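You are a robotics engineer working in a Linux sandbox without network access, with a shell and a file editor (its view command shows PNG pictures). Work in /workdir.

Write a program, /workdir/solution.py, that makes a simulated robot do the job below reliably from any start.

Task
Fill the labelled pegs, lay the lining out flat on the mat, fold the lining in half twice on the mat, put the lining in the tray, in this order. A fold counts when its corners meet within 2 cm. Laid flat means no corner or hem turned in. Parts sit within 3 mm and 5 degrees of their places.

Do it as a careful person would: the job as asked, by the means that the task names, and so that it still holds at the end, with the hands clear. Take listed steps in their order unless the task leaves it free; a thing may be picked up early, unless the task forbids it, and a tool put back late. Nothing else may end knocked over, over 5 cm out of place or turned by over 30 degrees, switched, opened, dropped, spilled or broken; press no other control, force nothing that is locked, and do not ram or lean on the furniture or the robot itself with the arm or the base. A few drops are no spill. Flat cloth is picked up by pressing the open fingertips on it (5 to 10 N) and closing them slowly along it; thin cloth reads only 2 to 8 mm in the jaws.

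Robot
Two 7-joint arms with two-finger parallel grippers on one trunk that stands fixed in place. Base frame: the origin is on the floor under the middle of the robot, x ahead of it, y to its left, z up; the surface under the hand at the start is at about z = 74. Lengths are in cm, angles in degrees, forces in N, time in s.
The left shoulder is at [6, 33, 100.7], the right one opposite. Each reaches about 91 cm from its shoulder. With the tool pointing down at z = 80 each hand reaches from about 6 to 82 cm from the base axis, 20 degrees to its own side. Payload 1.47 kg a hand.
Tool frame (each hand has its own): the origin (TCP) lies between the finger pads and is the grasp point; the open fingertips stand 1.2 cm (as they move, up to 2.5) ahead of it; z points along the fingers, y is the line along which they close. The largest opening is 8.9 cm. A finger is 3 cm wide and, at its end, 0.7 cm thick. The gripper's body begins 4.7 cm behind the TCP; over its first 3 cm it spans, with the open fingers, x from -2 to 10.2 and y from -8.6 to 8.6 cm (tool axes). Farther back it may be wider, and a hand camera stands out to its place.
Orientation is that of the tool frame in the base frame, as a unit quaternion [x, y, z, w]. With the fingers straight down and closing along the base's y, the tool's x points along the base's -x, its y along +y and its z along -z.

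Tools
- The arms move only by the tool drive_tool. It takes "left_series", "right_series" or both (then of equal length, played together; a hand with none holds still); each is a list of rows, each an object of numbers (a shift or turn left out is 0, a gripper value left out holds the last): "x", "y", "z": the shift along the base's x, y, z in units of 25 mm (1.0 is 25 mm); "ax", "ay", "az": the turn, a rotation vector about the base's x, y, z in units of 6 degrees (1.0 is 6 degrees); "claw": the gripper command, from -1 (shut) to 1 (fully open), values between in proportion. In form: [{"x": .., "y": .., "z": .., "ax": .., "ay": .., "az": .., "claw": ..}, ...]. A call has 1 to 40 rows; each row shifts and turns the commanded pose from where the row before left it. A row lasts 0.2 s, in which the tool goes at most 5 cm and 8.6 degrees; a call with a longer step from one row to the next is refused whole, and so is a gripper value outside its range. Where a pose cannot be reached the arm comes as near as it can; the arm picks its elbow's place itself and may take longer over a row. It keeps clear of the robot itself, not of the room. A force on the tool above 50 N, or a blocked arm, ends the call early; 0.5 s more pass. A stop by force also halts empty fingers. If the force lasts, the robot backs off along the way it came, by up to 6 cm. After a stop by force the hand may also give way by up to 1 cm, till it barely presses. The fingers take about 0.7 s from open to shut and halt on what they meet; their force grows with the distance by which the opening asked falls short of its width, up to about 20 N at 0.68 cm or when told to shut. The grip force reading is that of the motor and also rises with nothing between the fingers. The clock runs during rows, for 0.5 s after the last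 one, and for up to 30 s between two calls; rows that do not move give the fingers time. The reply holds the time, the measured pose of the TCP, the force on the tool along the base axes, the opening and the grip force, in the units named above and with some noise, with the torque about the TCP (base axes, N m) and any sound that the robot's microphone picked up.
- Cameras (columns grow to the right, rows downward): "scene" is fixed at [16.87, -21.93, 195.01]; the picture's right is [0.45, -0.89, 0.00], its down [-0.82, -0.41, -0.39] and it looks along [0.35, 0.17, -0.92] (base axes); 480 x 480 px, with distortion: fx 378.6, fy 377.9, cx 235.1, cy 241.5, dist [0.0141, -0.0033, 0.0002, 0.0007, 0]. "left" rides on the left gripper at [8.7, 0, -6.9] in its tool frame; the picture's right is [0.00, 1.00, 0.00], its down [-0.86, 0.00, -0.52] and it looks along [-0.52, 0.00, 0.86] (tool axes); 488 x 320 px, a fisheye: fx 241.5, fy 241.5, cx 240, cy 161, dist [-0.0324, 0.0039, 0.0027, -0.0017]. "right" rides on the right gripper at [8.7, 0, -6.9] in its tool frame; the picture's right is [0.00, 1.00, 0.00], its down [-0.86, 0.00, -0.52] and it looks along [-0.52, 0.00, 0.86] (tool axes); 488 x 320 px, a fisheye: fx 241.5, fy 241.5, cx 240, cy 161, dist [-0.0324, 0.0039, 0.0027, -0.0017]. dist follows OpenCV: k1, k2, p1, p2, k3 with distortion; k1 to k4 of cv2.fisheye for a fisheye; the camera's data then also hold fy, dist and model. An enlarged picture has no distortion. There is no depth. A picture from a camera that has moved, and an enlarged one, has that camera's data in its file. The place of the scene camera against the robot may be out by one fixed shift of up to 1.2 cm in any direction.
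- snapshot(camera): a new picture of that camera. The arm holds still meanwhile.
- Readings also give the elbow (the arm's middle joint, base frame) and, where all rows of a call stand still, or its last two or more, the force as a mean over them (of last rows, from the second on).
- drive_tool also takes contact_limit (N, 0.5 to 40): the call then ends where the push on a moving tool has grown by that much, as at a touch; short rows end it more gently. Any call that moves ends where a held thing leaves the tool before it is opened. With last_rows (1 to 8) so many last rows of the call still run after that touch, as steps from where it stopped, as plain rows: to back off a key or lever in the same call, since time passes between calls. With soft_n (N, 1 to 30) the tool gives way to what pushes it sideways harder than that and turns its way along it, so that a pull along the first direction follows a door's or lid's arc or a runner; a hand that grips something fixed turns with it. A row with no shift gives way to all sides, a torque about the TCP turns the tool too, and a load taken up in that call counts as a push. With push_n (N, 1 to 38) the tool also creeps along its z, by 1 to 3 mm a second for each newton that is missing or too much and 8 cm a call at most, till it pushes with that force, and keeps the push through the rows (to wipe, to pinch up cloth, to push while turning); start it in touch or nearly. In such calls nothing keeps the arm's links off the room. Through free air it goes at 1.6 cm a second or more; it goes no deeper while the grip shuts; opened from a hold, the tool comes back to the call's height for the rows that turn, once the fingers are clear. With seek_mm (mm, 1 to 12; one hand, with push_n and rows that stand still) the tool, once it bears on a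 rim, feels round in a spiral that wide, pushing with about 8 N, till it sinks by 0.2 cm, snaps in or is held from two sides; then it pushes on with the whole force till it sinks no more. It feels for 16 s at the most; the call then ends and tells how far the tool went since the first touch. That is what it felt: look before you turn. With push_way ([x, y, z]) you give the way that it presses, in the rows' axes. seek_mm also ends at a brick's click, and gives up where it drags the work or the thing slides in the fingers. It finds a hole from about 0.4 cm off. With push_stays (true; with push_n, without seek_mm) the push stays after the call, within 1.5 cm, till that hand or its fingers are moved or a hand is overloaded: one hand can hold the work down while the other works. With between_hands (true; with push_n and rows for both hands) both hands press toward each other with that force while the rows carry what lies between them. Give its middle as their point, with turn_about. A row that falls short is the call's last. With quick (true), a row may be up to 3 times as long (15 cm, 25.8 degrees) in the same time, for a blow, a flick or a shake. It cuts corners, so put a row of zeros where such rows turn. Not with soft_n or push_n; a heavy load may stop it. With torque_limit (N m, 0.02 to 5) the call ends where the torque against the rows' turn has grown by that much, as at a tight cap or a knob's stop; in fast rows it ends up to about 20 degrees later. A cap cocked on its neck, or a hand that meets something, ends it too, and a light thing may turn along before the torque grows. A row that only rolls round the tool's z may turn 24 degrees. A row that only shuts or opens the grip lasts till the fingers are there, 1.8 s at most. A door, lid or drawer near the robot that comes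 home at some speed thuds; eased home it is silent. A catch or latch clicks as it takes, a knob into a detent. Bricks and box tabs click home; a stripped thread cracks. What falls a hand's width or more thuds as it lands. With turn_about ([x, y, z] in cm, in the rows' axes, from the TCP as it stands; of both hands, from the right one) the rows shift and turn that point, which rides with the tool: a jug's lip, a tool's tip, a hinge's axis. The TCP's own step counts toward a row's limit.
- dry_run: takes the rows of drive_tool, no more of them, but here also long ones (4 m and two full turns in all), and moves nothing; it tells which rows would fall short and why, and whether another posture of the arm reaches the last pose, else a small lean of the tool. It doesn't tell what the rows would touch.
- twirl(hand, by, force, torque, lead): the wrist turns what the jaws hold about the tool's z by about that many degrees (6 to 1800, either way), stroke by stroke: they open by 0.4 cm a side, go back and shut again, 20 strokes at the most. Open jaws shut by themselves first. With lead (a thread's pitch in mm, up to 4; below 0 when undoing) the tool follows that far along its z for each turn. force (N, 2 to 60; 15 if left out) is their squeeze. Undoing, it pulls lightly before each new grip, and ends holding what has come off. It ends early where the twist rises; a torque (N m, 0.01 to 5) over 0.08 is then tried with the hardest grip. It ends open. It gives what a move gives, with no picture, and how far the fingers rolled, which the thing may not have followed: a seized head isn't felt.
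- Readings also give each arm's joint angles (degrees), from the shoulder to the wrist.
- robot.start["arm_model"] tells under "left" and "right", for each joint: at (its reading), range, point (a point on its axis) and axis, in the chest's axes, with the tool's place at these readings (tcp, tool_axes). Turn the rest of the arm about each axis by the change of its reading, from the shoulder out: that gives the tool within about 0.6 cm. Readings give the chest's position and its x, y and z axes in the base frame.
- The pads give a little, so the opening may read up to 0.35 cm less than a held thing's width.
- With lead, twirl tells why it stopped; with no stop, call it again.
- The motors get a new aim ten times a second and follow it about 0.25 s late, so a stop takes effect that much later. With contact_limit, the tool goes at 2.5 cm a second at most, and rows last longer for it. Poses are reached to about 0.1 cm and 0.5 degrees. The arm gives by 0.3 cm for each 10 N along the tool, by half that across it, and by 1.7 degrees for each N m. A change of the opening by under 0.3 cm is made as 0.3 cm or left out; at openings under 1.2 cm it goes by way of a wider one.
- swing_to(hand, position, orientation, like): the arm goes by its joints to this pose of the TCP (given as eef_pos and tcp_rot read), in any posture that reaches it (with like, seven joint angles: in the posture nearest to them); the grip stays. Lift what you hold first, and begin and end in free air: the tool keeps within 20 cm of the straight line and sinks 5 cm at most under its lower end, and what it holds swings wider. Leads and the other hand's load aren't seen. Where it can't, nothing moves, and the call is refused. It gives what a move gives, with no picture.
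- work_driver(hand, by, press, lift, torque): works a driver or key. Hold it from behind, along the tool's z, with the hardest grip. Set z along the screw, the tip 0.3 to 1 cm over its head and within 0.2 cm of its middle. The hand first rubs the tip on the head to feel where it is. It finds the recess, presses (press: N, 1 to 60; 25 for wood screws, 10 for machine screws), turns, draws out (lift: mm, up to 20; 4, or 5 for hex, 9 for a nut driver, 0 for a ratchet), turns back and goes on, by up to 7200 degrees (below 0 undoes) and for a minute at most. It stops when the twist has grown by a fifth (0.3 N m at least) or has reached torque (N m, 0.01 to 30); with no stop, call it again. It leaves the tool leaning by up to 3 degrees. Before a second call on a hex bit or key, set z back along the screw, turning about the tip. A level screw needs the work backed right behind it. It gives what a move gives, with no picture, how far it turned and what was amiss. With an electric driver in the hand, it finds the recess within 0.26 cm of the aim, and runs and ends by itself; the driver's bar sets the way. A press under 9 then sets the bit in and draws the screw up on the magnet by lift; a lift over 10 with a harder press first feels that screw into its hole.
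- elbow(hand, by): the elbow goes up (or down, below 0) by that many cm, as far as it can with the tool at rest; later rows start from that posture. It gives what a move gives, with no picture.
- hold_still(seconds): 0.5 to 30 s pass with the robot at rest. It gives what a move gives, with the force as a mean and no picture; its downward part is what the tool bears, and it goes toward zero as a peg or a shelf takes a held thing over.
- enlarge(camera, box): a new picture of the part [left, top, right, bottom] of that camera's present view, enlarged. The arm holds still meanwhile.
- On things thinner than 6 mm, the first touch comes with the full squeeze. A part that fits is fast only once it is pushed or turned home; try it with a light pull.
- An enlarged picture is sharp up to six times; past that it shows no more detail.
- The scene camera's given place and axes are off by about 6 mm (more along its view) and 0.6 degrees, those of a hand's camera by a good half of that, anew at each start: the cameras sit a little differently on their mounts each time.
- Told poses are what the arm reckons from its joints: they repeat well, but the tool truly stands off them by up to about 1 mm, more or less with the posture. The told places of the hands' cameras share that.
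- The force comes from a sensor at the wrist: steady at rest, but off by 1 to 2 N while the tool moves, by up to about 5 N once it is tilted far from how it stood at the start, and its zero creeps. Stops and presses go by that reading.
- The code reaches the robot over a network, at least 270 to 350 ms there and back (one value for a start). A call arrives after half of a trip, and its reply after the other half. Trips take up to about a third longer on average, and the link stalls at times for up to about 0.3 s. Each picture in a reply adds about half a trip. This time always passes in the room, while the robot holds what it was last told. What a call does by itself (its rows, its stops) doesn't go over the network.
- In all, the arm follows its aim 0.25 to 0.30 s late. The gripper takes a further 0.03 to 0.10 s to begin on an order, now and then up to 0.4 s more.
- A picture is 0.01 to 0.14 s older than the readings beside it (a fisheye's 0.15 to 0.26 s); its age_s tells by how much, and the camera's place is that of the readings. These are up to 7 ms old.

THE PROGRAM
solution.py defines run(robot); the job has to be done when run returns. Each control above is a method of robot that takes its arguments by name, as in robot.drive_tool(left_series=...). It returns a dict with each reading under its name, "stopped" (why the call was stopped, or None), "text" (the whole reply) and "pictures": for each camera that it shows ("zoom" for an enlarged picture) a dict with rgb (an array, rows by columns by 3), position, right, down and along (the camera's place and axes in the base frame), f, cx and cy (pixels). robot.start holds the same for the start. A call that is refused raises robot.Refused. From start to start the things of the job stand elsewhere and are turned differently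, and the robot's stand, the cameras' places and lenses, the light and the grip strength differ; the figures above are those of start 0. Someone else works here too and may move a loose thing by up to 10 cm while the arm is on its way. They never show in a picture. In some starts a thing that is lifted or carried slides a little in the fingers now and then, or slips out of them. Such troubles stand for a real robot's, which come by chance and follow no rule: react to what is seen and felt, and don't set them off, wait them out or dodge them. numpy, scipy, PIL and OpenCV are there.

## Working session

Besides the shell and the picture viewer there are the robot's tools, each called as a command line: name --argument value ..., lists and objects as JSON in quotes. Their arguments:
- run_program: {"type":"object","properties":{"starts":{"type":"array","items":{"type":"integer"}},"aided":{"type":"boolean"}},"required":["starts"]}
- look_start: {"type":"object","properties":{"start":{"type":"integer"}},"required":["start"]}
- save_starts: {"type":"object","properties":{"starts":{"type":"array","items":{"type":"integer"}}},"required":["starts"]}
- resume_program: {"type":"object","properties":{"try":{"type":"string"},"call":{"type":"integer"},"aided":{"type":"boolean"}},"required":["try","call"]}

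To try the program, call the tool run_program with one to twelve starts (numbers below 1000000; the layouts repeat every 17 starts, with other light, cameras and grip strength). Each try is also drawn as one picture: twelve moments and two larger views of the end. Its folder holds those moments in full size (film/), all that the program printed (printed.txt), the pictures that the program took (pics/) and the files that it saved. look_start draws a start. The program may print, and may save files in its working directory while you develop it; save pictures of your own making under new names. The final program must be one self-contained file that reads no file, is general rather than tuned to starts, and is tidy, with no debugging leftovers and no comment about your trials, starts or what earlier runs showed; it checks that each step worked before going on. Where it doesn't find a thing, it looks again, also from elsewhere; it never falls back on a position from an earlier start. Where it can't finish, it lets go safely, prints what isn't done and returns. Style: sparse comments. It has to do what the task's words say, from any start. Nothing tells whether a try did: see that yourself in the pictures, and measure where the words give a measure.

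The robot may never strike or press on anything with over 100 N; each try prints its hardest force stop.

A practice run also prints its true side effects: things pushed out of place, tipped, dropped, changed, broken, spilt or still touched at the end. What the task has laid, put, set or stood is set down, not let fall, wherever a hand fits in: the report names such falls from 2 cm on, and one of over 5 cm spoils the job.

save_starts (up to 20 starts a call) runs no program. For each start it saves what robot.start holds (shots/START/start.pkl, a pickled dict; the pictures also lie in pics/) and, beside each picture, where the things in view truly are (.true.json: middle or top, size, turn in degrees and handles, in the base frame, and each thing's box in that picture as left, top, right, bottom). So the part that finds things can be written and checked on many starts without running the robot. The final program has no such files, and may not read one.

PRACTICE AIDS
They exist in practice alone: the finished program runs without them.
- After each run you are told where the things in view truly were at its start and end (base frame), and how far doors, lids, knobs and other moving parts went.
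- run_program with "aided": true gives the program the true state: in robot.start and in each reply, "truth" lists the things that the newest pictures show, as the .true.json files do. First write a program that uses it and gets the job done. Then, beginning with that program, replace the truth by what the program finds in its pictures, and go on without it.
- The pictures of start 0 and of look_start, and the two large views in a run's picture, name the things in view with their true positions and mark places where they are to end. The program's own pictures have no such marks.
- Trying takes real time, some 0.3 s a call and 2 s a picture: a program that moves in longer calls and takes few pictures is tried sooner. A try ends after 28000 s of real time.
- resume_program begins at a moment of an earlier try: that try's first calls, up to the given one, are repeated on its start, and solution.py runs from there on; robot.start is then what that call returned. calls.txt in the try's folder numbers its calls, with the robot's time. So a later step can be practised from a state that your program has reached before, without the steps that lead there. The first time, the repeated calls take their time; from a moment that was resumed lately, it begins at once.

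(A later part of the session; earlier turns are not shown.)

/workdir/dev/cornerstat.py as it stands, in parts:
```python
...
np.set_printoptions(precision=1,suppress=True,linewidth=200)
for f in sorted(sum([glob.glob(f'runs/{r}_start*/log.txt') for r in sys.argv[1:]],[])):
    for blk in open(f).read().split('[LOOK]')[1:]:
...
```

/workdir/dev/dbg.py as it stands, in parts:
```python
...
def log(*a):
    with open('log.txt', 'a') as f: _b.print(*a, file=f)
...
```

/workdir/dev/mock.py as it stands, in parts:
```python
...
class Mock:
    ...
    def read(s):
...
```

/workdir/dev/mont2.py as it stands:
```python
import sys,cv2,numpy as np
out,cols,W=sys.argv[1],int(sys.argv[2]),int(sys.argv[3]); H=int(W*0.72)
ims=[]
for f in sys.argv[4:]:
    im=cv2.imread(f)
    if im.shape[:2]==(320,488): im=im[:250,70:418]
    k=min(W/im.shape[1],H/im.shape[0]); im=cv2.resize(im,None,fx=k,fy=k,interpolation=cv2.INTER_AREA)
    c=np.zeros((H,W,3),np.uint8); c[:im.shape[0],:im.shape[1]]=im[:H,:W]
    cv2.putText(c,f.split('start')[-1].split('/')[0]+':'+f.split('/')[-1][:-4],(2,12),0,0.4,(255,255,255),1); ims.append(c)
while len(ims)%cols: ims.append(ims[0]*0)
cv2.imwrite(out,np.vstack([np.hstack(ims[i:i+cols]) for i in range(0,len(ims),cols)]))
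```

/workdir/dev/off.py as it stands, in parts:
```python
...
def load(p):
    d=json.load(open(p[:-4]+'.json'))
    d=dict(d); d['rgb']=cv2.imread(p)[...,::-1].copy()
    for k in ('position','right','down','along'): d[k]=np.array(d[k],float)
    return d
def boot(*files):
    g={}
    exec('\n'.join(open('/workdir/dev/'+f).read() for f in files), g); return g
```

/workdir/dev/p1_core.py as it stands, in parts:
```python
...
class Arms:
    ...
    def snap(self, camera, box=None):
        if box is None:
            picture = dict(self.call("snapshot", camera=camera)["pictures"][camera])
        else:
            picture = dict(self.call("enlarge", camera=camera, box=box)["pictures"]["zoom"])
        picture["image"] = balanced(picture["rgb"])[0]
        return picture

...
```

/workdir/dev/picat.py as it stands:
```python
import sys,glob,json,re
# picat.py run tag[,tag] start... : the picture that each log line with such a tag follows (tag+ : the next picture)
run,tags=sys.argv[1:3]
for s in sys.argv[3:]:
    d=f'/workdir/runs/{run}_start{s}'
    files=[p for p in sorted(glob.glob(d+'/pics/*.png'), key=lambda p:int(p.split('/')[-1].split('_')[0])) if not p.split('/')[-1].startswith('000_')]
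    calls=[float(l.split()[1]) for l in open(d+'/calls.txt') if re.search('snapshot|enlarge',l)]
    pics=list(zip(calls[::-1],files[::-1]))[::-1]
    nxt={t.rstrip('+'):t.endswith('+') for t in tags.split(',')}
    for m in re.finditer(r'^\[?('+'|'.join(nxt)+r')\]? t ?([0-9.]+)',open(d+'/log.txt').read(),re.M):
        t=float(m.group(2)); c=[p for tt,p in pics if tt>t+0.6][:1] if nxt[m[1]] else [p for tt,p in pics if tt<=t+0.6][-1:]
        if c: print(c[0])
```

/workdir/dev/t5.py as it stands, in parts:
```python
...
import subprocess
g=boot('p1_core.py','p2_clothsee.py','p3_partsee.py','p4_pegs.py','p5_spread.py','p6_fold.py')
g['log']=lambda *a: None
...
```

```bash
cd /workdir; cat > dev/opens.py <<'E'
import sys,re,glob
for f in sorted(glob.glob(f'runs/{sys.argv[1]}_start*/log.txt')):
    t=open(f).read(); print('==',f.split('/')[1])
    B=t.split('[LOOK]')[1:]
    for b,n in zip(B,B[1:]):
        o=[ 'H' if '[HEAP]' in b else ' ']
        for m in re.finditer(r'^D (\w+) \[(.*?)\] low (\S+)',b,re.M): d=m[2].split(); o.append(f"{m[1][0]}{float(d[-1]):.0f}" + (f"({float(d[0]):.0f})" if m[1]=='hang' else ''))
        for m in re.finditer(r'^(corner|tail) .*\} (\d+)$|^(gap|hem gap|area) (\S+)$|^TROUBLE the lining (.*)',b,re.M): o.append(' '.join(x for x in m.groups() if x))
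        print(*o,'->',n.split('\n')[0].split()[-1])
E
python3 dev/opens.py 071; grep -h -A2 UNTWIST runs/071_start*/log.txt | grep "UNTW\|now\|refus" | cut -c1-170 | head -30
```

```text
== 071_start51
  corner 4 is not in the fingers -> 0.24
  h49(4) v49 f50 s50 s50 l44 corner 46 tail 5 gap 44.6 area 0.5 hem gap 32.4 -> 0.82
H h42(8) v43 f43 s43 s44 l36 corner 13 tail 20 gap 35.0 area 0.41 hem gap 28.6 -> 0.4
  h39(14) v39 f39 s40 s40 l30 corner 11 tail 40 gap 31.7 area 0.37 hem gap 34.2 -> 0.61
== 071_start52
  h40(10) v42 f42 s43 s43 l43 corner 7 tail 4 gap 42.1 area 0.63 hem gap 26.4 -> 0.75
H h30(1) v30 f30 s30 s30 l24 corner 40 tail 42 gap 26.9 area 0.3 -> 0.34
  h29(2) v29 f29 s30 s30 l28 corner 30 tail 15 gap 32.6 area 0.34 hem gap 25.3 -> 0.42
  h36(6) v37 f37 s38 s38 l33 corner 11 tail 33 gap 32.6 area 0.48 hem gap 27.4 -> 0.67
== 071_start53
  h41(6) v40 f40 s41 s41 l37 corner 17 tail 66 gap 37.6 area 0.52 is not in the fingers -> 0.53
  h42(6) v42 f42 s43 s43 l39 corner 50 tail 49 gap 40.3 area 0.64 hem gap 26.4 -> 0.73
H h29(14) v30 f30 s31 s32 l31 corner 23 tail 57 gap 32.7 area 0.47 hem gap 24.9 -> 0.65
H h37(7) v38 f38 s39 s39 l38 corner 6 tail 19 gap 40.1 area 0.51 is not in the fingers -> 0.5
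== 071_start54
  h44(6) v44 f45 s45 s45 l37 corner 7 tail 10 is not in the fingers -> 0.47
  h45(5) v45 f45 s45 s45 l42 corner 4 tail 4 gap 42.9 area 0.42 is not in the fingers -> 0.42
  h45(4) v45 f45 s45 s46 l44 corner 5 tail 47 gap 43.2 area 0.46 hem gap 30.5 -> 0.8
H corner 4 is not in the fingers -> 0.19
== 071_start56
  h37(12) v37 f37 s38 s37 l32 corner 24 tail 52 gap 34.4 area 0.68 -> 0.71
  is not in the fingers -> 0.68
H h40(10) v41 f41 s42 s42 l39 corner 13 tail 38 is not in the fingers -> 0.47
  h46(6) v46 f47 s47 s47 l44 corner 5 tail 14 gap 45.1 area 0.52 is not in the fingers -> 0.55
== 071_start58
  h45(6) v44 f45 s45 s45 l41 corner 7 tail 6 gap 46.0 area 0.54 gap 49.4 area 0.27 -> 0.26
  h28(15) v28 f29 s30 s30 l20 corner 38 -> 0.22
  h38(11) v38 f38 s38 s39 l38 corner 23 tail 18 is not in the fingers -> 0.18
  h42(3) v44 f45 s44 s45 l41 corner 3 tail 17 gap 42.9 area 0.5 hem gap 25.4 -> 0.58
== 071_start59
  h33(8) v32 f32 s32 s32 l27 corner 27 tail 7 gap 27.9 area 0.6 is not in the fingers -> 0.45
  corner 1 is not in the fingers -> 0.22
  h40(10) v40 f40 s41 s42 l38 corner 14 tail 6 gap 30.9 area 0.68 -> 0.65
H h26(14) v26 f26 s26 s27 l27 corner 17 tail 15 gap 28.2 area 0.41 -> 0.42
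== 071_start64
  h38(10) v38 f38 s38 s38 l33 corner 22 tail 7 gap 36.9 area 0.68 -> 0.65
  h42(3) v42 f42 s43 s42 l41 corner 28 tail 6 gap 41.0 area 0.67 -> 0.63
  h48(6) v48 f48 s48 s48 l42 corner 28 tail 8 is not in the fingers -> 0.44
  h42(7) v43 f45 s45 s45 l42 corner 17 tail 50 gap 45.1 area 0.58 hem gap 33.6 -> 0.87
UNTWIST left [66.6, -24.2, -51.1, 124.0, -13.0, 87.4, -147.1] [60.6, -22.4, -44.7, 118.2, -10.0, 93.3, -123.9]
  now [4.4, -14.6, 2.5, 118.4, 2.4, 92.1, -138.5] [ 39.   28.  104.   35.  -15.9   0. ] 184.1
UNTWIST left [112.7, -69.3, -73.1, 156.8, -66.3, 77.5, -93.0] [102.7, -59.4, -59.9, 114.6, -36.2, 110.4, -92.0]
  now [4.0, -14.6, 2.8, 118.3, 2.5, 92.2, -138.6] [ 39.   28.  103.9  35.  -15.9   0. ] 632.3
UNTWIST right [78.9, -8.5, -80.4, 107.4, -8.8, 90.0, -167.0] [76.0, -6.3, -78.4, 100.9, -6.3, 96.4, -144.6]
  now [11.4, -1.2, -17.1, 101.1, -2.1, 95.9, -148.5] [ 46.  -38.  106.  -37.1 -15.9  -0.3] 636.5
UNTWIST right [83.4, -17.9, -51.1, 120.0, -14.6, 72.0, -141.7] [73.6, -5.4, -76.5, 100.9, -5.8, 96.4, -145.0]
  now [12.9, -1.1, -18.8, 101.0, -1.9, 96.1, -148.9] [ 46.  -38.  106.  -36.9 -16.1   0. ] 4.5
UNTWIST left [82.4, -35.5, -60.5, 123.0, -22.1, 91.5, -136.5] [76.7, -30.2, -55.4, 117.4, -16.9, 95.8, -116.1]
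  now [3.6, -14.7, 3.1, 118.4, 2.7, 92.0, -138.7] [ 39.   28.  104.   35.1 -15.9  -0.1] 346.3
UNTWIST left [-25.4, 30.2, 73.3, 86.3, -16.8, 95.5, -131.5] [-101.6, 31.5, 124.0, 117.4, -18.1, 96.3, -114.8]
  now [3.7, -14.7, 3.0, 118.3, 2.6, 92.1, -138.7] [ 39.   28.  104.   35.  -15.9  -0.1] 462.6
UNTWIST right [46.9, -1.9, -52.3, 107.7, -2.9, 89.4, -172.5] [45.5, -1.8, -50.9, 101.0, -2.6, 96.2, -148.2]
  now [22.5, -1.0, -28.1, 100.8, -2.1, 96.1, -148.6] [ 46.1 -38.  106.1 -37.  -16.   -0.1] 711.2
UNTWIST right [77.3, 12.7, -66.0, 121.9, 14.7, 53.8, -48.8] [81.0, -9.0, -81.6, 100.6, -8.9, 96.8, -142.1]
  now [7.5, -1.3, -13.3, 101.3, -2.0, 95.8, -148.8] [ 46.  -38.  106.  -37.  -15.9  -0.1] 749.1
UNTWIST right [84.6, -16.4, -82.1, 107.1, -14.8, 91.6, -161.3] [80.2, -8.3, -81.2, 100.8, -8.0, 96.8, -142.3]
  now [13.2, -1.2, -19.1, 101.2, -1.9, 95.9, -148.7] [ 46.  -38.  106.  -37.  -16.    0.1] 7.4
UNTWIST left [80.5, -34.1, -59.6, 123.4, -21.2, 90.8, -138.1] [75.1, -28.7, -54.6, 117.3, -15.9, 95.5, -117.1]
  now [4.3, -14.7, 2.7, 118.5, 2.4, 92.0, -138.6] [ 39.   27.9 104.   34.9 -15.8   0.1] 7.4
UNTWIST left [-88.6, 46.0, 116.4, 122.0, -29.6, 96.4, -128.4] [-94.3, 38.4, 120.9, 117.1, -22.8, 98.6, -109.0]
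  now [3.7, -14.8, 3.0, 118.5, 2.5, 92.0, -138.6] [ 39.   28.  104.   35.  -15.8   0.1] 226.8
UNTWIST left [-17.5, -9.5, 62.4, 133.3, 10.7, 51.7, 48.5] [-1.4, -14.6, 7.5, 118.0, 3.4, 92.4, -139.7]
  now [2.8, -14.6, 3.8, 118.3, 2.7, 92.2, -138.8] [ 39.   27.9 104.   35.  -16.    0. ] 629.9
UNTWIST right [47.4, -1.8, -52.9, 107.5, -2.8, 89.6, -172.9] [46.2, -2.2, -51.2, 101.3, -3.0, 95.7, -147.7]
  now [22.0, -1.5, -27.7, 101.2, -2.2, 95.8, -148.6] [ 46.  -38.  106.  -36.8 -15.6  -0. ] 6.8
UNTWIST left [152.2, -48.6, -87.6, 84.1, -34.8, 103.8, -118.1] [96.6, -51.1, -60.9, 115.7, -31.2, 105.0, -98.6]
  now [4.3, -14.7, 2.6, 118.4, 2.3, 92.1, -138.4] [ 39.   28.  104.   35.  -16.    0.1] 367.2
UNTWIST right [53.1, -1.3, -58.5, 107.1, -2.8, 89.8, -173.0] [51.8, -3.0, -56.3, 101.7, -3.6, 95.5, -147.0]
  now [26.8, -1.2, -32.5, 100.9, -2.1, 96.0, -148.5] [ 46.  -38.  106.  -37.1 -16.    0.1] 644.5
```

```bash
cd /workdir; for f in runs/07[01]_start*/log.txt; do grep -B4 "not in the fingers" $f | grep -E "pinched|!!|taut|^tail|^corner|^   \{|^D laid|^area|TROUBLE" | sed -E 's/ F\[[^]]*\]//g; s/ r[0-9]+ / /; s/, .crooked.*runs.://; s/.inward.: //' | cut -c1-200 | sed "s/^TROUBLE.*/-- $(echo $f | cut -d/ -f2)/"; done
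```

```text
corner {'tip': [61.9, 40.4], [-0.1, -1.0] [9.2, 5.0]} 5
[pinched] t225.9 l[ 59.7  36.4  79.1 129.8] w0.0/10.6 [[54.2,32.2,74.1],[47.8,23.8,75.5],[66.4,27.4,74.1],[61.1,39.7,74.1]] 0.24
-- 070_start51
[pinched] t440.5 l[ 23.2 -17.1  79.4 198.5] w0.38/25.3 [[30.9,13.0,74.1],[23.5,-10.5,75.5],[25.8,-18.0,74.4],[47.9,7.0,76.9]] 0.34
tail {'tip': [30.7, 5.1], [0.8, 0.6] [5.2, 12.2]} 11
[pinched] t470.4 r[  32.8    9.2   79.4 -188.4] w0.13/25.3 [[38.1,6.1,74.1],[45.2,33.2,75.7],[43.8,39.4,74.1],[35.7,6.0,74.3]] 0.26
-- 070_start51
tail {'tip': [45.3, -7.2], [0.2, 1.0] [5.0, 7.4]} 6
   !! 569.7 stopped in row 2 (right hand): the held thing left the tool; the commanded pose is now the measured one
[pinched] t569.7 r[  44.6   -2.7   79.2 -150.7] w0.0/21.4 [[47.1,-6.8,74.6],[52.8,13.2,74.1],[43.8,38.3,77.3],[51.6,7.4,74.6]] 0.34
-- 070_start53
   {'tip': [34.1, 9.2], [0.9, -0.5] [7.0, 12.2]} 44 36.3
area 0.53
[pinched] t507.4 l[ 35.5   4.8  79.3 178.5] w0.0/7.7 [[51.3,24.6,74.1],[37.2,-5.5,74.1],[53.0,-25.5,76.0],[35.9,4.9,74.1]] 0.51
-- 070_start64
   {'tip': [39.2, 8.6], [0.9, -0.4] [6.8, 10.2]} 65 24.4
area 0.49
[pinched] t303.4 l[ 40.2   4.1  79.3 172.9] w0.15/16.0 [[57.1,29.9,74.1],[40.7,5.0,75.6],[53.3,-14.2,75.6],[43.4,19.9,74.3]] 0.46
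-- 070_start65
corner {'tip': [61.9, 40.5], [-0.1, -1.0] [9.4, 5.0]} 4
[pinched] t234.8 l[ 59.7  36.5  79.2 130.3] w0.0/7.7 [[54.2,32.2,74.1],[47.8,23.8,75.5],[66.3,27.5,74.1],[61.6,39.7,74.1]] 0.24
-- 071_start51
   {'tip': [34.4, -0.1], [0.9, -0.5] [7.4, 12.2]} 51 28.6
area 0.52
[pinched] t351.6 l[ 35.4  -4.5  79.2 171.9] w0.0/8.9 [[58.3,12.8,74.8],[35.9,-4.2,74.2],[50.8,-27.1,74.7],[45.6,-1.6,74.1]] 0.52
-- 071_start53
   {'tip': [34.7, -2.5], [0.9, -0.3] [5.8, 12.2]} 54 26.5
area 0.51
[pinched] t737.0 l[ 36.6  -6.7  79.3 183.1] w0.0/9.6 [[53.4,23.4,75.0],[37.8,-6.2,74.3],[52.8,-24.6,76.0],[43.1,3.2,74.1]] 0.49
-- 071_start53
D laid [ 5.9 24.4 35.3 37.3] low 8.0 w 0.25 410.1
tail {'tip': [46.2, 0.1], [0.1, 1.0] [6.0, 6.4]} 10
[pinched] t424.9 r[  44.4    4.4   79.1 -137.7] w0.0/21.3 [[55.8,17.8,74.1],[47.5,-0.9,74.9],[34.7,2.3,74.1],[42.2,36.6,76.2]] 0.45
-- 071_start54
   {'tip': [38.1, 4.6], [1.0, -0.1] [5.0, 12.2]} 29 30.0
area 0.42
[pinched] t533.1 l[ 41.4   1.4  79.2 205.8] w0.0/5.7 [[52.2,-24.3,76.6],[39.8,5.2,75.2],[46.4,17.5,74.2],[44.2,-4.1,74.4]] 0.41
-- 071_start54
corner {'tip': [42.0, -13.4], [-0.4, 0.9] [9.8, 7.8]} 4
[pinched] t705.9 l[ 42.   -8.8  79.2 -20.6] w0.12/12.9 [[37.1,-6.8,74.1],[37.4,8.4,74.4],[34.5,7.5,74.1],[38.6,-13.1,74.1]] 0.21
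   !! 708.2 stopped in row 7 (left hand): the held thing left the tool; the commanded pose is now the measured one
-- 071_start54
[pinched] t414.8 l[42.9 -1.1 79.1 90.1] w0.0/13.8 [[26.3,1.9,74.1],[48.0,-28.1,74.2],[41.7,-6.3,74.1],[46.3,20.8,74.1]] 0.68
-- 071_start56
D laid [ 9.6 20.2 33.  38.6] low 7.9 w 0.23 494.4
tail {'tip': [28.4, 0.8], [0.9, 0.5] [5.4, 5.0]} 38
[pinched] t513.0 r[ 32.9   1.9  79.3 -96. ] w0.0/6.3 [[37.5,4.5,74.1],[47.6,31.6,74.7],[56.9,23.9,74.1],[31.1,-0.8,75.5]] 0.45
-- 071_start56
area 0.52
   !! 619.0 stopped in row 2 (left hand): the held thing left the tool; the commanded pose is now the measured one
[pinched] t619.0 l[ 35.1   2.6  79.3 190.6] w0.0/7.2 [[52.9,-23.2,75.1],[36.2,4.8,74.1],[51.4,25.1,74.1],[42.5,-2.7,74.2]] 0.52
-- 071_start56
D laid [ 8.9 14.4 25.1 37.5] low 8.0 w 0.32 462.9
tail {'tip': [31.3, 0.1], [0.5, 0.9] [5.6, 4.4]} 18
[pinched] t480.3 r[ 34.8   3.1  79.3 -69. ] w0.76/7.1 [[48.3,25.3,74.1],[33.8,2.1,75.3],[41.7,11.9,75.8],[43.0,30.5,75.0]] 0.31
-- 071_start58
area 0.6
[pinched] t302.6 l[29.4 -4.1 79.3 39.7] w0.2/20.1 [[54.7,7.5,74.1],[40.4,7.9,74.1],[26.9,-3.6,74.1],[54.8,-23.8,75.4]] 0.56
   !! 304.9 stopped in row 8 (right hand): the held thing left the tool; the commanded pose is now the measured one
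-- 071_start59
corner {'tip': [41.7, -20.9], [0.4, 0.9] [12.2, 12.2]} 1
[pinched] t338.4 l[ 41.9 -16.2  79.  198.9] w0.08/20.1 [[55.8,3.2,74.1],[40.1,8.2,74.1],[32.8,2.8,74.1],[44.9,-20.1,74.1]] 0.46
   !! 342.5 stopped in row 16 (left hand): the held thing left the tool; the commanded pose is now the measured one
-- 071_start59
tail {'tip': [47.4, -5.1], [0.1, 1.0] [9.4, 11.0]} 8
   !! 540.6 stopped in row 2 (right hand): the held thing left the tool; the commanded pose is now the measured one
[pinched] t540.6 r[  45.6   -0.9   79.1 -137.1] w0.0/18.0 [[44.8,6.1,75.0],[46.3,35.7,77.7],[38.5,12.0,74.1],[46.7,-3.5,74.2]] 0.42
-- 071_start64
```

```bash
cd /workdir; grep -hE "^(flat|FLAT|FOLD1|FOLD2|TRAY)" runs/070_start{55,57,62}/log.txt | cut -c1-220; grep -A3 "^FLAT" runs/070_start55/log.txt | cut -c1-250; python3 dev/mont2.py tmp/m.png 4 390 $(python3 dev/picat.py 070 FLAT,FOLD1+,FOLD2+,TRAY 55 57 62)
```

```text
flat [[ 23.4 -14.8] [ 55.6 -15.6] [ 55.6  23.7] [ 23.6  23.7]] [32.2 39.3 32.1 38.5]
FLAT t 510.4 gaps [39.2, 39.8, 32.7, 32.8, 51.6, 51.0] open 1.0 top 74.8 [[23.1,24.0,74.1],[23.2,-15.2,74.3],[56.0,-15.8,74.1],[55.8,24.0,74.1]]
FOLD1 t 536.5 gaps [39.4, 39.4, 2.8, 1.0, 39.0, 39.9] open 0.51 top 75.7 [[33.5,24.0,74.1],[33.5,-15.4,74.3],[34.4,-15.0,74.1],[36.3,24.4,74.1]]
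FOLD2 t 610.0 gaps [1.1, 1.5, 2.6, 1.0, 1.7, 2.2] open 0.26 top 76.6 [[36.7,18.9,75.3],[37.0,18.5,74.3],[37.9,19.0,74.1],[39.2,18.4,74.6]]
TRAY t 762.3 gaps [0.8, 2.6, 3.5, 1.0, 1.4, 3.5] open 0.26 top 77.5 [[45.4,-22.4,75.6],[45.4,-22.4,74.8],[44.5,-22.8,74.6],[42.3,-24.0,75.2]]
flat [[ 24.3 -15.2] [ 56.5 -15.2] [ 56.6  24.3] [ 24.   24.4]] [32.3 39.5 32.6 39.5]
FLAT t 735.3 gaps [39.5, 39.4, 32.3, 32.5, 51.1, 51.0] open 1.0 top 74.6 [[24.1,-15.1,74.1],[24.1,24.4,74.1],[56.6,24.3,74.1],[56.4,-15.1,74.4]]
FOLD1 t 763.1 gaps [39.7, 39.5, 0.4, 0.5, 39.7, 39.5] open 0.51 top 75.4 [[33.6,-15.2,74.3],[33.5,24.5,74.3],[34.0,24.5,74.1],[33.9,-15.0,74.1]]
FOLD2 t 831.1 gaps [2.1, 0.9, 0.4, 1.1, 1.1, 1.8] open 0.25 top 76.4 [[36.7,18.6,74.3],[38.7,18.0,74.3],[37.6,18.0,74.3],[37.0,18.7,74.1]]
TRAY t 979.9 gaps [0.5, 0.5, 0.2, 0.6, 0.4, 0.5] open 0.26 top 76.2 [[44.8,-21.9,74.8],[44.3,-21.7,74.9],[44.6,-22.2,75.0],[44.7,-21.9,74.6]]
flat [[ 23.2 -25.4] [ 55.8 -26.3] [ 56.   13.4] [ 24.6  13.6]] [32.5 39.7 31.4 39.1]
FLAT t 425.1 gaps [39.3, 39.4, 31.6, 32.5, 50.5, 51.0] open 0.99 top 75.0 [[24.5,13.7,74.1],[23.3,-25.6,74.1],[55.8,-25.9,75.0],[56.1,13.5,74.2]]
FOLD1 t 451.9 gaps [39.4, 39.4, 0.3, 0.5, 39.4, 39.4] open 0.52 top 75.4 [[33.9,13.9,74.3],[33.6,-25.5,74.1],[34.1,-25.5,74.1],[34.1,13.9,74.1]]
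FOLD2 t 517.5 gaps [1.7, 1.3, 0.2, 0.7, 1.4, 1.7] open 0.25 top 76.2 [[37.5,7.6,75.0],[36.5,8.7,74.1],[37.2,8.6,74.1],[37.5,7.8,75.1]]
TRAY t 662.6 gaps [1.1, 0.9, 0.6, 0.5, 0.7, 1.1] open 0.26 top 76.8 [[44.5,-32.2,75.0],[45.4,-32.7,74.7],[44.9,-32.6,74.6],[44.6,-32.7,75.4]]
FLAT t 510.4 gaps [39.2, 39.8, 32.7, 32.8, 51.6, 51.0] open 1.0 top 74.8 [[23.1,24.0,74.1],[23.2,-15.2,74.3],[56.0,-15.8,74.1],[55.8,24.0,74.1]]
[pinched] t525.5 r947 l[ 39.5  20.6  79.3 269.8] F[-0.7 -1.3  0.4] w0.24/18.2 r[ 39.4 -12.2  79.2 -90.4] F[-0.7  1.5  1. ] w0.24/25.0 [[25.5,24.3,74.1],[25.2,-15.1,74.3],[53.6,-15.3,74.1],[53.1,24.3,74.1]] 0.87
FOLD1 t 536.5 gaps [39.4, 39.4, 2.8, 1.0, 39.0, 39.9] open 0.51 top 75.7 [[33.5,24.0,74.1],[33.5,-15.4,74.3],[34.4,-15.0,74.1],[36.3,24.4,74.1]]
CHECK [-0.3  0.2  0.7 -0.3] -0.6
```

View /workdir/tmp/m.png

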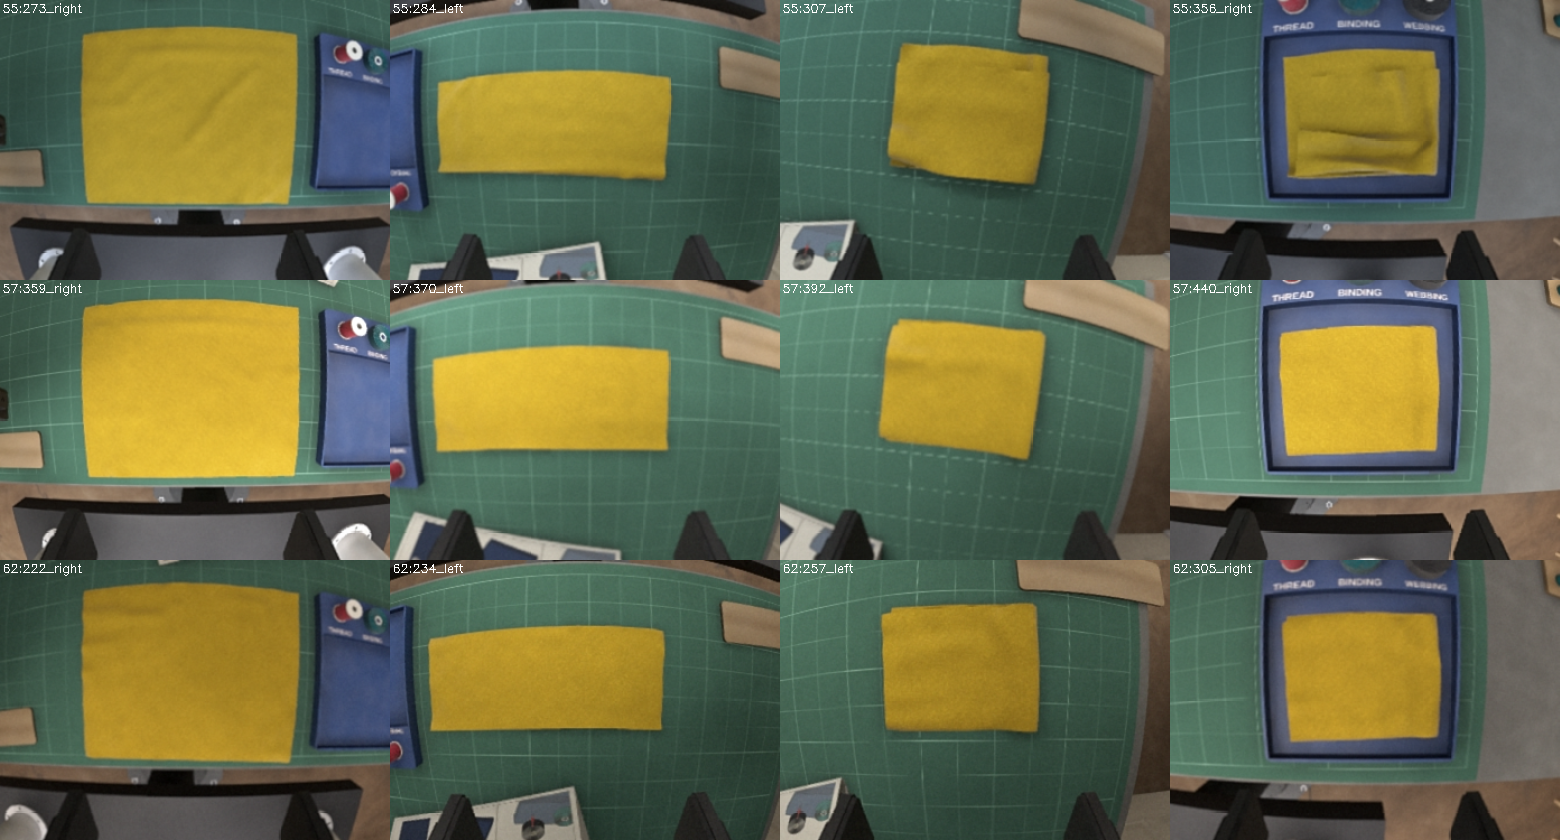

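```bash
cd /workdir; cat > dev/t8.py <<'E'
import sys; sys.path.insert(0,'dev')
from off import *
import subprocess,re
g=boot('p1_core.py','p2_clothsee.py','p3_partsee.py','p4_pegs.py','p5_spread.py','p6_fold.py')
tag=sys.argv[1]
for f in sorted(sum([glob.glob(f'runs/{r}_start*/log.txt') for r in sys.argv[2:]],[])):
    t=open(f).read(); run,s=re.search(r'(\d+)_start(\d+)',f).groups()
    M=list(re.finditer(rf'^{tag} t (\S+) gaps (\[.*?\]).*top (\S+) (\[\[.*\]\])',t,re.M))
    if not M: continue
    firsts=subprocess.run(['python3','dev/picat.py',run,tag+('' if tag=='TRAY' else '+'),s],capture_output=True,text=True).stdout.split()
    files=sorted(glob.glob(f[:-7]+'pics/*.png'), key=lambda p:int(p.split('/')[-1].split('_')[0]))
    for m,first in zip(M,firsts):
        i=[os.path.abspath(x) for x in files].index(first); W=[]
        for x in (files[i-1:i+1] if tag=='TRAY' else files[i:i+2]):
            p=load(x); p['image']=g['balanced'](p['rgb'])[0]
            try: o=g['Outline'](p)
            except Exception: continue
            q=(o.points-o.middle)@o.axes.T
            def span(ax,lo,hi):
                z=q[(q[:,1-ax]>lo)&(q[:,1-ax]<hi),ax]; return np.median(z[z>0])-np.median(z[z<0])
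            y0,y1=q[:,1].min(),q[:,1].max(); x0,x1=q[:,0].min(),q[:,0].max()
            W.append([span(0,y0+1.5,y0+4.5),span(0,-2,2),span(0,y1-4.5,y1-1.5),span(1,x0+1.5,x0+4.5),span(1,x1-4.5,x1-1.5),o.area/100])
        k=np.array(eval(m[4])); G=eval(m[2])
        if tag=='FOLD1':
            r=k[np.argsort(k[:,1])]; G=np.r_[r[0,:2]-r[1,:2],r[2,:2]-r[3,:2]].__abs__()
        print(run,s,'gaps',np.array(G),'top',m[3],'| w',np.mean(W,0)[:3],'len',np.mean(W,0)[3:5],'A',np.mean(W,0)[5:],'diff',np.abs(np.diff(W,axis=0))[:,:3].max().round(1) if len(W)>1 else '')
E
python3 dev/t8.py FOLD1 062 070; python3 dev/t8.py FOLD2 062 070;  python3 dev/t8.py TRAY 070
```

```text
062 36 gaps [0.7 0.  0.3 0.1] top 75.3 | w [16.8 16.6 16.6] len [40.19 39.97] A [6.69] diff 0.1
062 37 gaps [0.3 0.2 0.2 0.2] top 75.5 | w [16.57 16.56 16.61] len [40.26 40.19] A [6.68] diff 0.2
062 38 gaps [1.6 0.6 0.6 0.4] top 77.0 | w [ 9.21 16.76 16.73] len [40.47 41.18] A [6.78] diff 0.1
062 39 gaps [0.2 0.5 0.3 0.5] top 75.1 | w [16.55 16.48 16.64] len [40.17 39.82] A [6.62] diff 0.1
062 42 gaps [0.5 0.6 0.4 0.1] top 75.3 | w [16.92 16.64 16.81] len [40.68 40.69] A [6.8] diff 0.2
062 46 gaps [0.1 0.3 0.2 0.1] top 75.2 | w [16.7 16.6 16.7] len [40.07 39.98] A [6.67] diff 0.2
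062 50 gaps [0.2 0.6 0.4 0.1] top 75.6 | w [16.4  16.65 16.71] len [40.26 40.46] A [6.68] diff 0.1
070 55 gaps [0.9 0.4 2.8 0.4] top 75.7 | w [16.46 16.89 17.31] len [39.79 39.62] A [6.76] diff 0.2
070 57 gaps [0.3 0.2 0.5 0. ] top 75.4 | w [17.04 16.92 16.94] len [40.62 40.6 ] A [6.89] diff 0.1
070 60 gaps [0.2 0.3 0.1 0.2] top 75.5 | w [16.74 16.88 17.15] len [40.82 40.84] A [6.9] diff 0.1
070 61 gaps [0.2 0.  0.3 0.2] top 75.4 | w [16.53 16.58 16.53] len [39.7  39.64] A [6.58] diff 0.2
070 62 gaps [0.5 0.  0.2 0. ] top 75.4 | w [16.85 16.86 17.08] len [40.58 40.51] A [6.84] diff 0.1
070 65 gaps [0.  0.2 0.3 0.3] top 75.4 | w [16.64 16.64 16.69] len [40.08 39.9 ] A [6.63] diff 0.1
070 66 gaps [0.2 0.1 0.3 0.2] top 75.5 | w [16.76 16.99 16.98] len [40.5  40.74] A [6.84] diff 0.2
062 36 gaps [0.2 1.  0.7 0.7 0.8 0.8] top 75.6 | w [16.94 16.79 15.74] len [15.55 14.97] A [2.53] diff 2.5
062 37 gaps [0.4 0.9 0.4 0.4 0.6 0.8] top 75.9 | w [16.52 16.59 15.46] len [16.38 15.74] A [2.66] diff 3.4
062 38 gaps [2.  1.4 1.1 1.8 0.7 1.4] top 76.8 | w [16.85 16.76 17.23] len [20.17 20.94] A [3.44] diff 
062 39 gaps [1.  1.3 0.6 1.3 0.8 1.2] top 76.1 | w [16.62 16.62 15.37] len [16.57 15.76] A [2.65] diff 3.3
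062 42 gaps [0.8 1.5 0.8 0.9 0.7 1.5] top 75.7 | w [17.01 16.94 15.79] len [15.47 14.82] A [2.56] diff 2.8
062 46 gaps [0.9 1.  0.4 0.8 0.6 1.2] top 77.4 | w [13.69 15.13 15.49] len [16.26 12.89] A [2.48] diff 6.0
062 50 gaps [0.2 0.6 0.4 0.4 0.5 0.6] top 75.7 | w [16.45 16.54 16.76] len [13.68 13.  ] A [2.21] diff 0.5
070 55 gaps [1.1 1.5 2.6 1.  1.7 2.2] top 76.6 | w [16.79 17.68 17.78] len [20.1 20.6] A [3.54] diff 0.1
070 57 gaps [2.1 0.9 0.4 1.1 1.1 1.8] top 76.4 | w [16.8  16.81 17.36] len [20.66 20.85] A [3.5] diff 0.1
070 60 gaps [1.2 1.3 0.4 1.  1.  1.4] top 76.7 | w [16.72 16.85 17.21] len [20.88 20.92] A [3.51] diff 0.1
070 61 gaps [0.7 0.4 0.3 0.3 0.5 0.6] top 75.9 | w [16.43 16.49 17.  ] len [20.1  20.32] A [3.35] diff 0.0
070 62 gaps [1.7 1.3 0.2 0.7 1.4 1.7] top 76.2 | w [16.93 16.86 17.41] len [20.64 20.9 ] A [3.51] diff 0.1
070 65 gaps [0.4 0.7 0.2 0.2 0.6 0.5] top 75.9 | w [16.56 16.7  16.94] len [20.2  20.58] A [3.41] diff 0.1
070 66 gaps [1.  0.7 0.3 0.2 0.9 0.8] top 76.1 | w [16.67 17.05 17.48] len [20.68 20.73] A [3.51] diff 0.1
070 55 gaps [0.8 2.6 3.5 1.  1.4 3.5] top 77.5 | w [16.57 16.6  16.33] len [19.83 20.05] A [3.28] diff 0.2
070 57 gaps [0.5 0.5 0.2 0.6 0.4 0.5] top 76.2 | w [16.77 16.8  16.67] len [20.43 20.5 ] A [3.44] diff 0.0
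070 60 gaps [1.3 0.4 0.2 1.2 0.4 1. ] top 76.4 | w [16.78 16.88 16.76] len [20.61 20.69] A [3.47] diff 0.1
070 61 gaps [0.9 0.5 0.3 0.4 0.5 0.9] top 76.5 | w [16.68 16.8  16.72] len [20.59 20.35] A [3.43] diff 0.1
070 62 gaps [1.1 0.9 0.6 0.5 0.7 1.1] top 76.8 | w [16.75 16.77 16.8 ] len [20.21 20.37] A [3.4] diff 0.1
070 65 gaps [0.4 0.6 0.4 0.2 0.4 0.5] top 76.6 | w [16.38 16.54 16.48] len [19.86 19.72] A [3.28] diff 0.0
070 66 gaps [0.4 0.4 0.4 0.2 0.2 0.5] top 76.2 | w [17.17 16.99 16.89] len [20.62 20.78] A [3.52] diff 0.1
```

```bash
cd /workdir; cat > dev/t9.py <<'E'
import sys,re,glob,numpy as np
np.set_printoptions(precision=1,suppress=True,linewidth=200,sign=' ')
for f in sorted(sum([glob.glob(f'runs/{r}_start*/log.txt') for r in sys.argv[1:]],[])):
    t=open(f).read()
    for m in re.finditer(r'^FOLD2 .*(\[\[.*\]\])',t,re.M):
        pre=t[:m.start()]
        b=np.array(eval(re.findall(r'^\[faces\].*(\[\[.*\]\])',pre,re.M)[-1])); k=np.array(eval(m[1]))
        d=np.array(eval(re.findall(r'^\[down\].*(\[\[.*\]\])',pre,re.M)[-1]))
        o=np.argsort(b[:,1]); bot,top=o[:2],o[2:]
        hand=re.findall(r'^\[down\] \S+ \S+ l(\[.*?\])',pre,re.M)[-1]; face=re.findall(r'^\[faces\] \S+ \S+ l(\[.*?\])',pre,re.M)[-1]
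        print(f[5:8],f.split('start')[1][:2],'top-bot',*(k[top]-k[bot].mean(0)),'| before release',*(d[top]-d[bot].mean(0)),'| bot moved',(k[bot]-b[bot]).mean(0)[:2],'strip',(b[top].mean(0)-b[bot].mean(0))[:2], 'end y-hand y',round(b[top].mean(0)[1]-float(face[1:-1].split()[1]),1))
E
python3 dev/t9.py 062 070; python3 dev/mont2.py tmp/m.png 4 390 $(for s in 57 62 60 65; do f=$(python3 dev/picat.py 070 FOLD2+ $s); echo $f; done) $(for s in 57 62 60 65; do python3 dev/picat.py 070 faces+ $s | head -1; done)
```

```text
062 36 top-bot [-0.1  0.5  0.6] [-0.5  0.2  0.1] | before release [-0.2  0.5  1.3] [-0.5  0.1  0.7] | bot moved [-0.1 -0.1] strip [  0.   39.2] end y-hand y -0.4
062 37 top-bot [ 0.4 -0.4  0.5] [ 0.1 -0.4  0.1] | before release [ 0.5 -0.4  1. ] [ 0.2 -0.5  0.5] | bot moved [-0.1  0. ] strip [-0.1 39.6] end y-hand y -0.3
062 38 top-bot [-0.6  0.6  1. ] [ 0.5  0.3  0.9] | before release [-0.6  0.6  0.7] [ 0.5  0.3  0.8] | bot moved [-0.  -0.1] strip [-0.4 39.4] end y-hand y -0.4
062 39 top-bot [ 0.6 -0.2  0.8] [ 0.1 -1.  -0.1] | before release [ 0.7 -0.2  1.2] [ 0.3 -1.2  0.5] | bot moved [-0.1  0. ] strip [  0.7  39.5] end y-hand y 0.0
062 42 top-bot [ 0.5  0.4  1.3] [ 0.1  0.1  0.6] | before release [ 0.4  0.3  1.7] [ 0.1  0.   0.7] | bot moved [-0.1  0.1] strip [-0.1 39.4] end y-hand y -0.5
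062 46 top-bot [ 0.2 -0.8 -0.1] [ 0.6 -0.5  0.6] | before release [ 0.4 -0.8  0.2] [ 0.6 -0.4  0.9] | bot moved [-0.1  0. ] strip [  0.6  38.8] end y-hand y -0.8
062 50 top-bot [-0.1  0.2  0.2] [ 0.2  0.2  0.4] | before release [ 0.   0.1  0.5] [ 0.4  0.2  0.8] | bot moved [-0.1 -0.2] strip [  0.4  39.4] end y-hand y -0.2
070 55 top-bot [-0.8  0.1  1.1] [ 1.8 -0.4  0.4] | before release [-0.9  0.4  1.4] [ 1.8 -0.2  2.2] | bot moved [ 0.  -0.2] strip [  0.6  39.3] end y-hand y -0.5
070 57 top-bot [ 1.9 -0.6  0.1] [ 0.8 -0.6  0.1] | before release [ 1.9 -0.6  0.1] [ 0.6 -0.6  1.2] | bot moved [-0.  0.] strip [  0.2  39.6] end y-hand y -0.1
070 60 top-bot [ 0.5 -0.8  0.9] [ 0.4 -1.   0. ] | before release [ 0.6 -0.2  1.9] [ 0.5 -0.9  1.2] | bot moved [ 0.   0.1] strip [  0.1  39.4] end y-hand y -0.2
070 61 top-bot [ 0.1 -0.1  0.4] [ 0.3 -0.1  0.6] | before release [ 0.2 -0.1  0.9] [ 0.6 -0.1  1.1] | bot moved [ 0.  0.] strip [  0.6  39.4] end y-hand y -0.4
070 62 top-bot [ 0.6 -1.   0.9] [ 0.6 -0.8  1. ] | before release [ 0.5 -0.7  1.8] [ 0.6 -0.3  2.2] | bot moved [-0.1  0. ] strip [  0.3  39.5] end y-hand y -0.2
070 65 top-bot [ 0.2 -0.4  0.1] [ 0.1 -0.5  0.2] | before release [ 0.8 -0.6  0.3] [ 0.7 -0.6  0.5] | bot moved [-0.1  0. ] strip [  0.4  39.6] end y-hand y 0.1
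070 66 top-bot [ 0.1 -0.7  0.1] [ 0.3 -0.8  0.3] | before release [ 0.4 -0.8  0.2] [ 0.4 -0.9  1.6] | bot moved [ 0.  0.] strip [-0.1 39.5] end y-hand y -0.1
```

View /workdir/tmp/m.png

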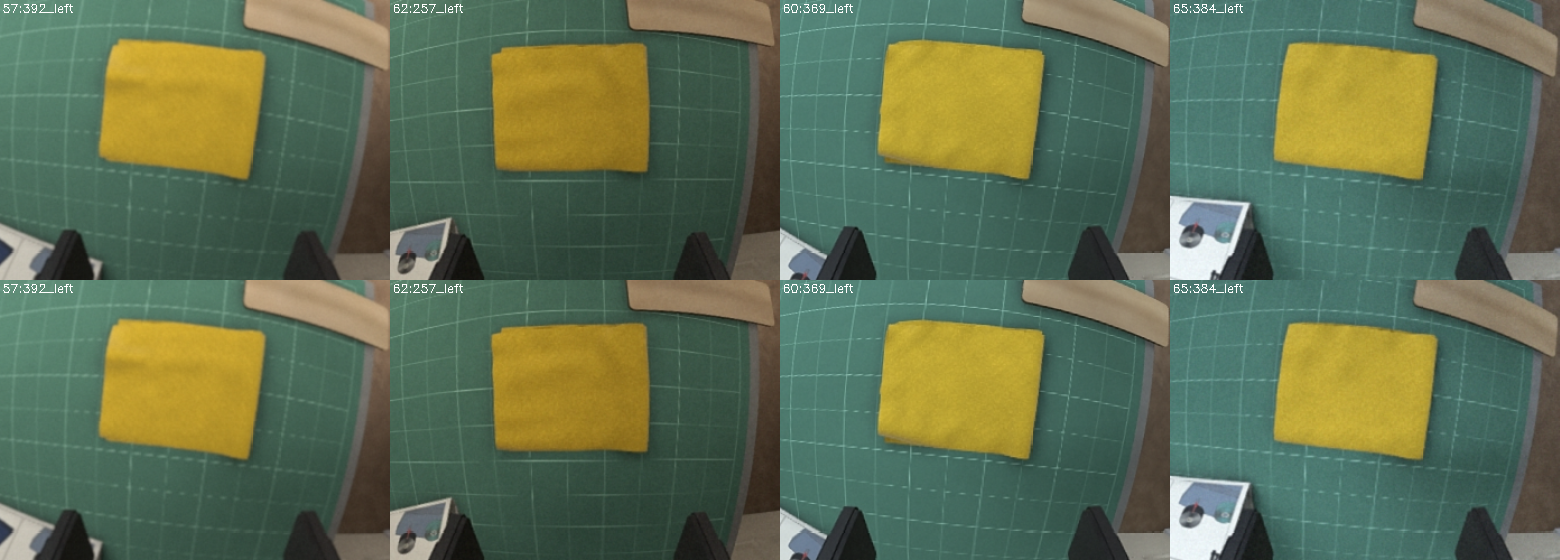

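```bash
cd /workdir; ls dev; wc -l dev/p*.py dev/dbg.py dev/e41.py; cat dev/build.sh; cat dev/e41.py
```

```text
_v.py
base0.py
build.sh
cornerstat.py
dbg.py
e1.py
e10.py
e11.py
e12.py
e13.py
e14.py
e15.py
e16.py
e17.py
e18.py
e19.py
e2.py
e20.py
e21.py
e22.py
e23.py
e24.py
e25.py
e26.py
e27.py
e28.py
e29.py
e3.py
e30.py
e31.py
e32.py
e33.py
e34.py
e35.py
e36.py
e37.py
e38.py
e39.py
e4.py
e40.py
e41.py
e42.py
e5.py
e6.py
e7.py
e8.py
e9.py
last.sh
lib3.py
lib5.py
mock.py
mont.py
mont2.py
off.py
old2_p5.py
old2_p6.py
old3_p5.py
old3_p6.py
old4_p5.py
old4_p6.py
old_p5.py
old_p6.py
opens.py
p1_core.py
p2_clothsee.py
p3_partsee.py
p4_pegs.py
p5_spread.py
p6_fold.py
p7_run.py
picat.py
steps.py
sum.sh
t1.py
t2.py
t3.py
t4.py
t5.py
t6.py
t7.py
t8.py
t9.py
var.sh
  233 dev/p1_core.py
  107 dev/p2_clothsee.py
  134 dev/p3_partsee.py
  232 dev/p4_pegs.py
  504 dev/p5_spread.py
  162 dev/p6_fold.py
   51 dev/p7_run.py
   12 dev/picat.py
   29 dev/dbg.py
   14 dev/e41.py
 1478 total
#!/bin/bash
cd /workdir/dev; cat p1_core.py p2_clothsee.py p3_partsee.py p4_pegs.py p5_spread.py p6_fold.py p7_run.py dbg.py "$@" > ../solution.py; python3 -m py_compile ../solution.py
class _Late(Exception): pass
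_survey = survey
def survey(arms, home):
    if arms.reading['time_s'] > 2100: raise _Late()
    return _survey(arms, home)
_run = run
def run(robot):
    try:
        _run(robot)
    except _Late:
        print('LATE')
    except Exception:
        import traceback; log(traceback.format_exc()); print(traceback.format_exc()[-600:])
    print(round(_t.time()-_T0))
```

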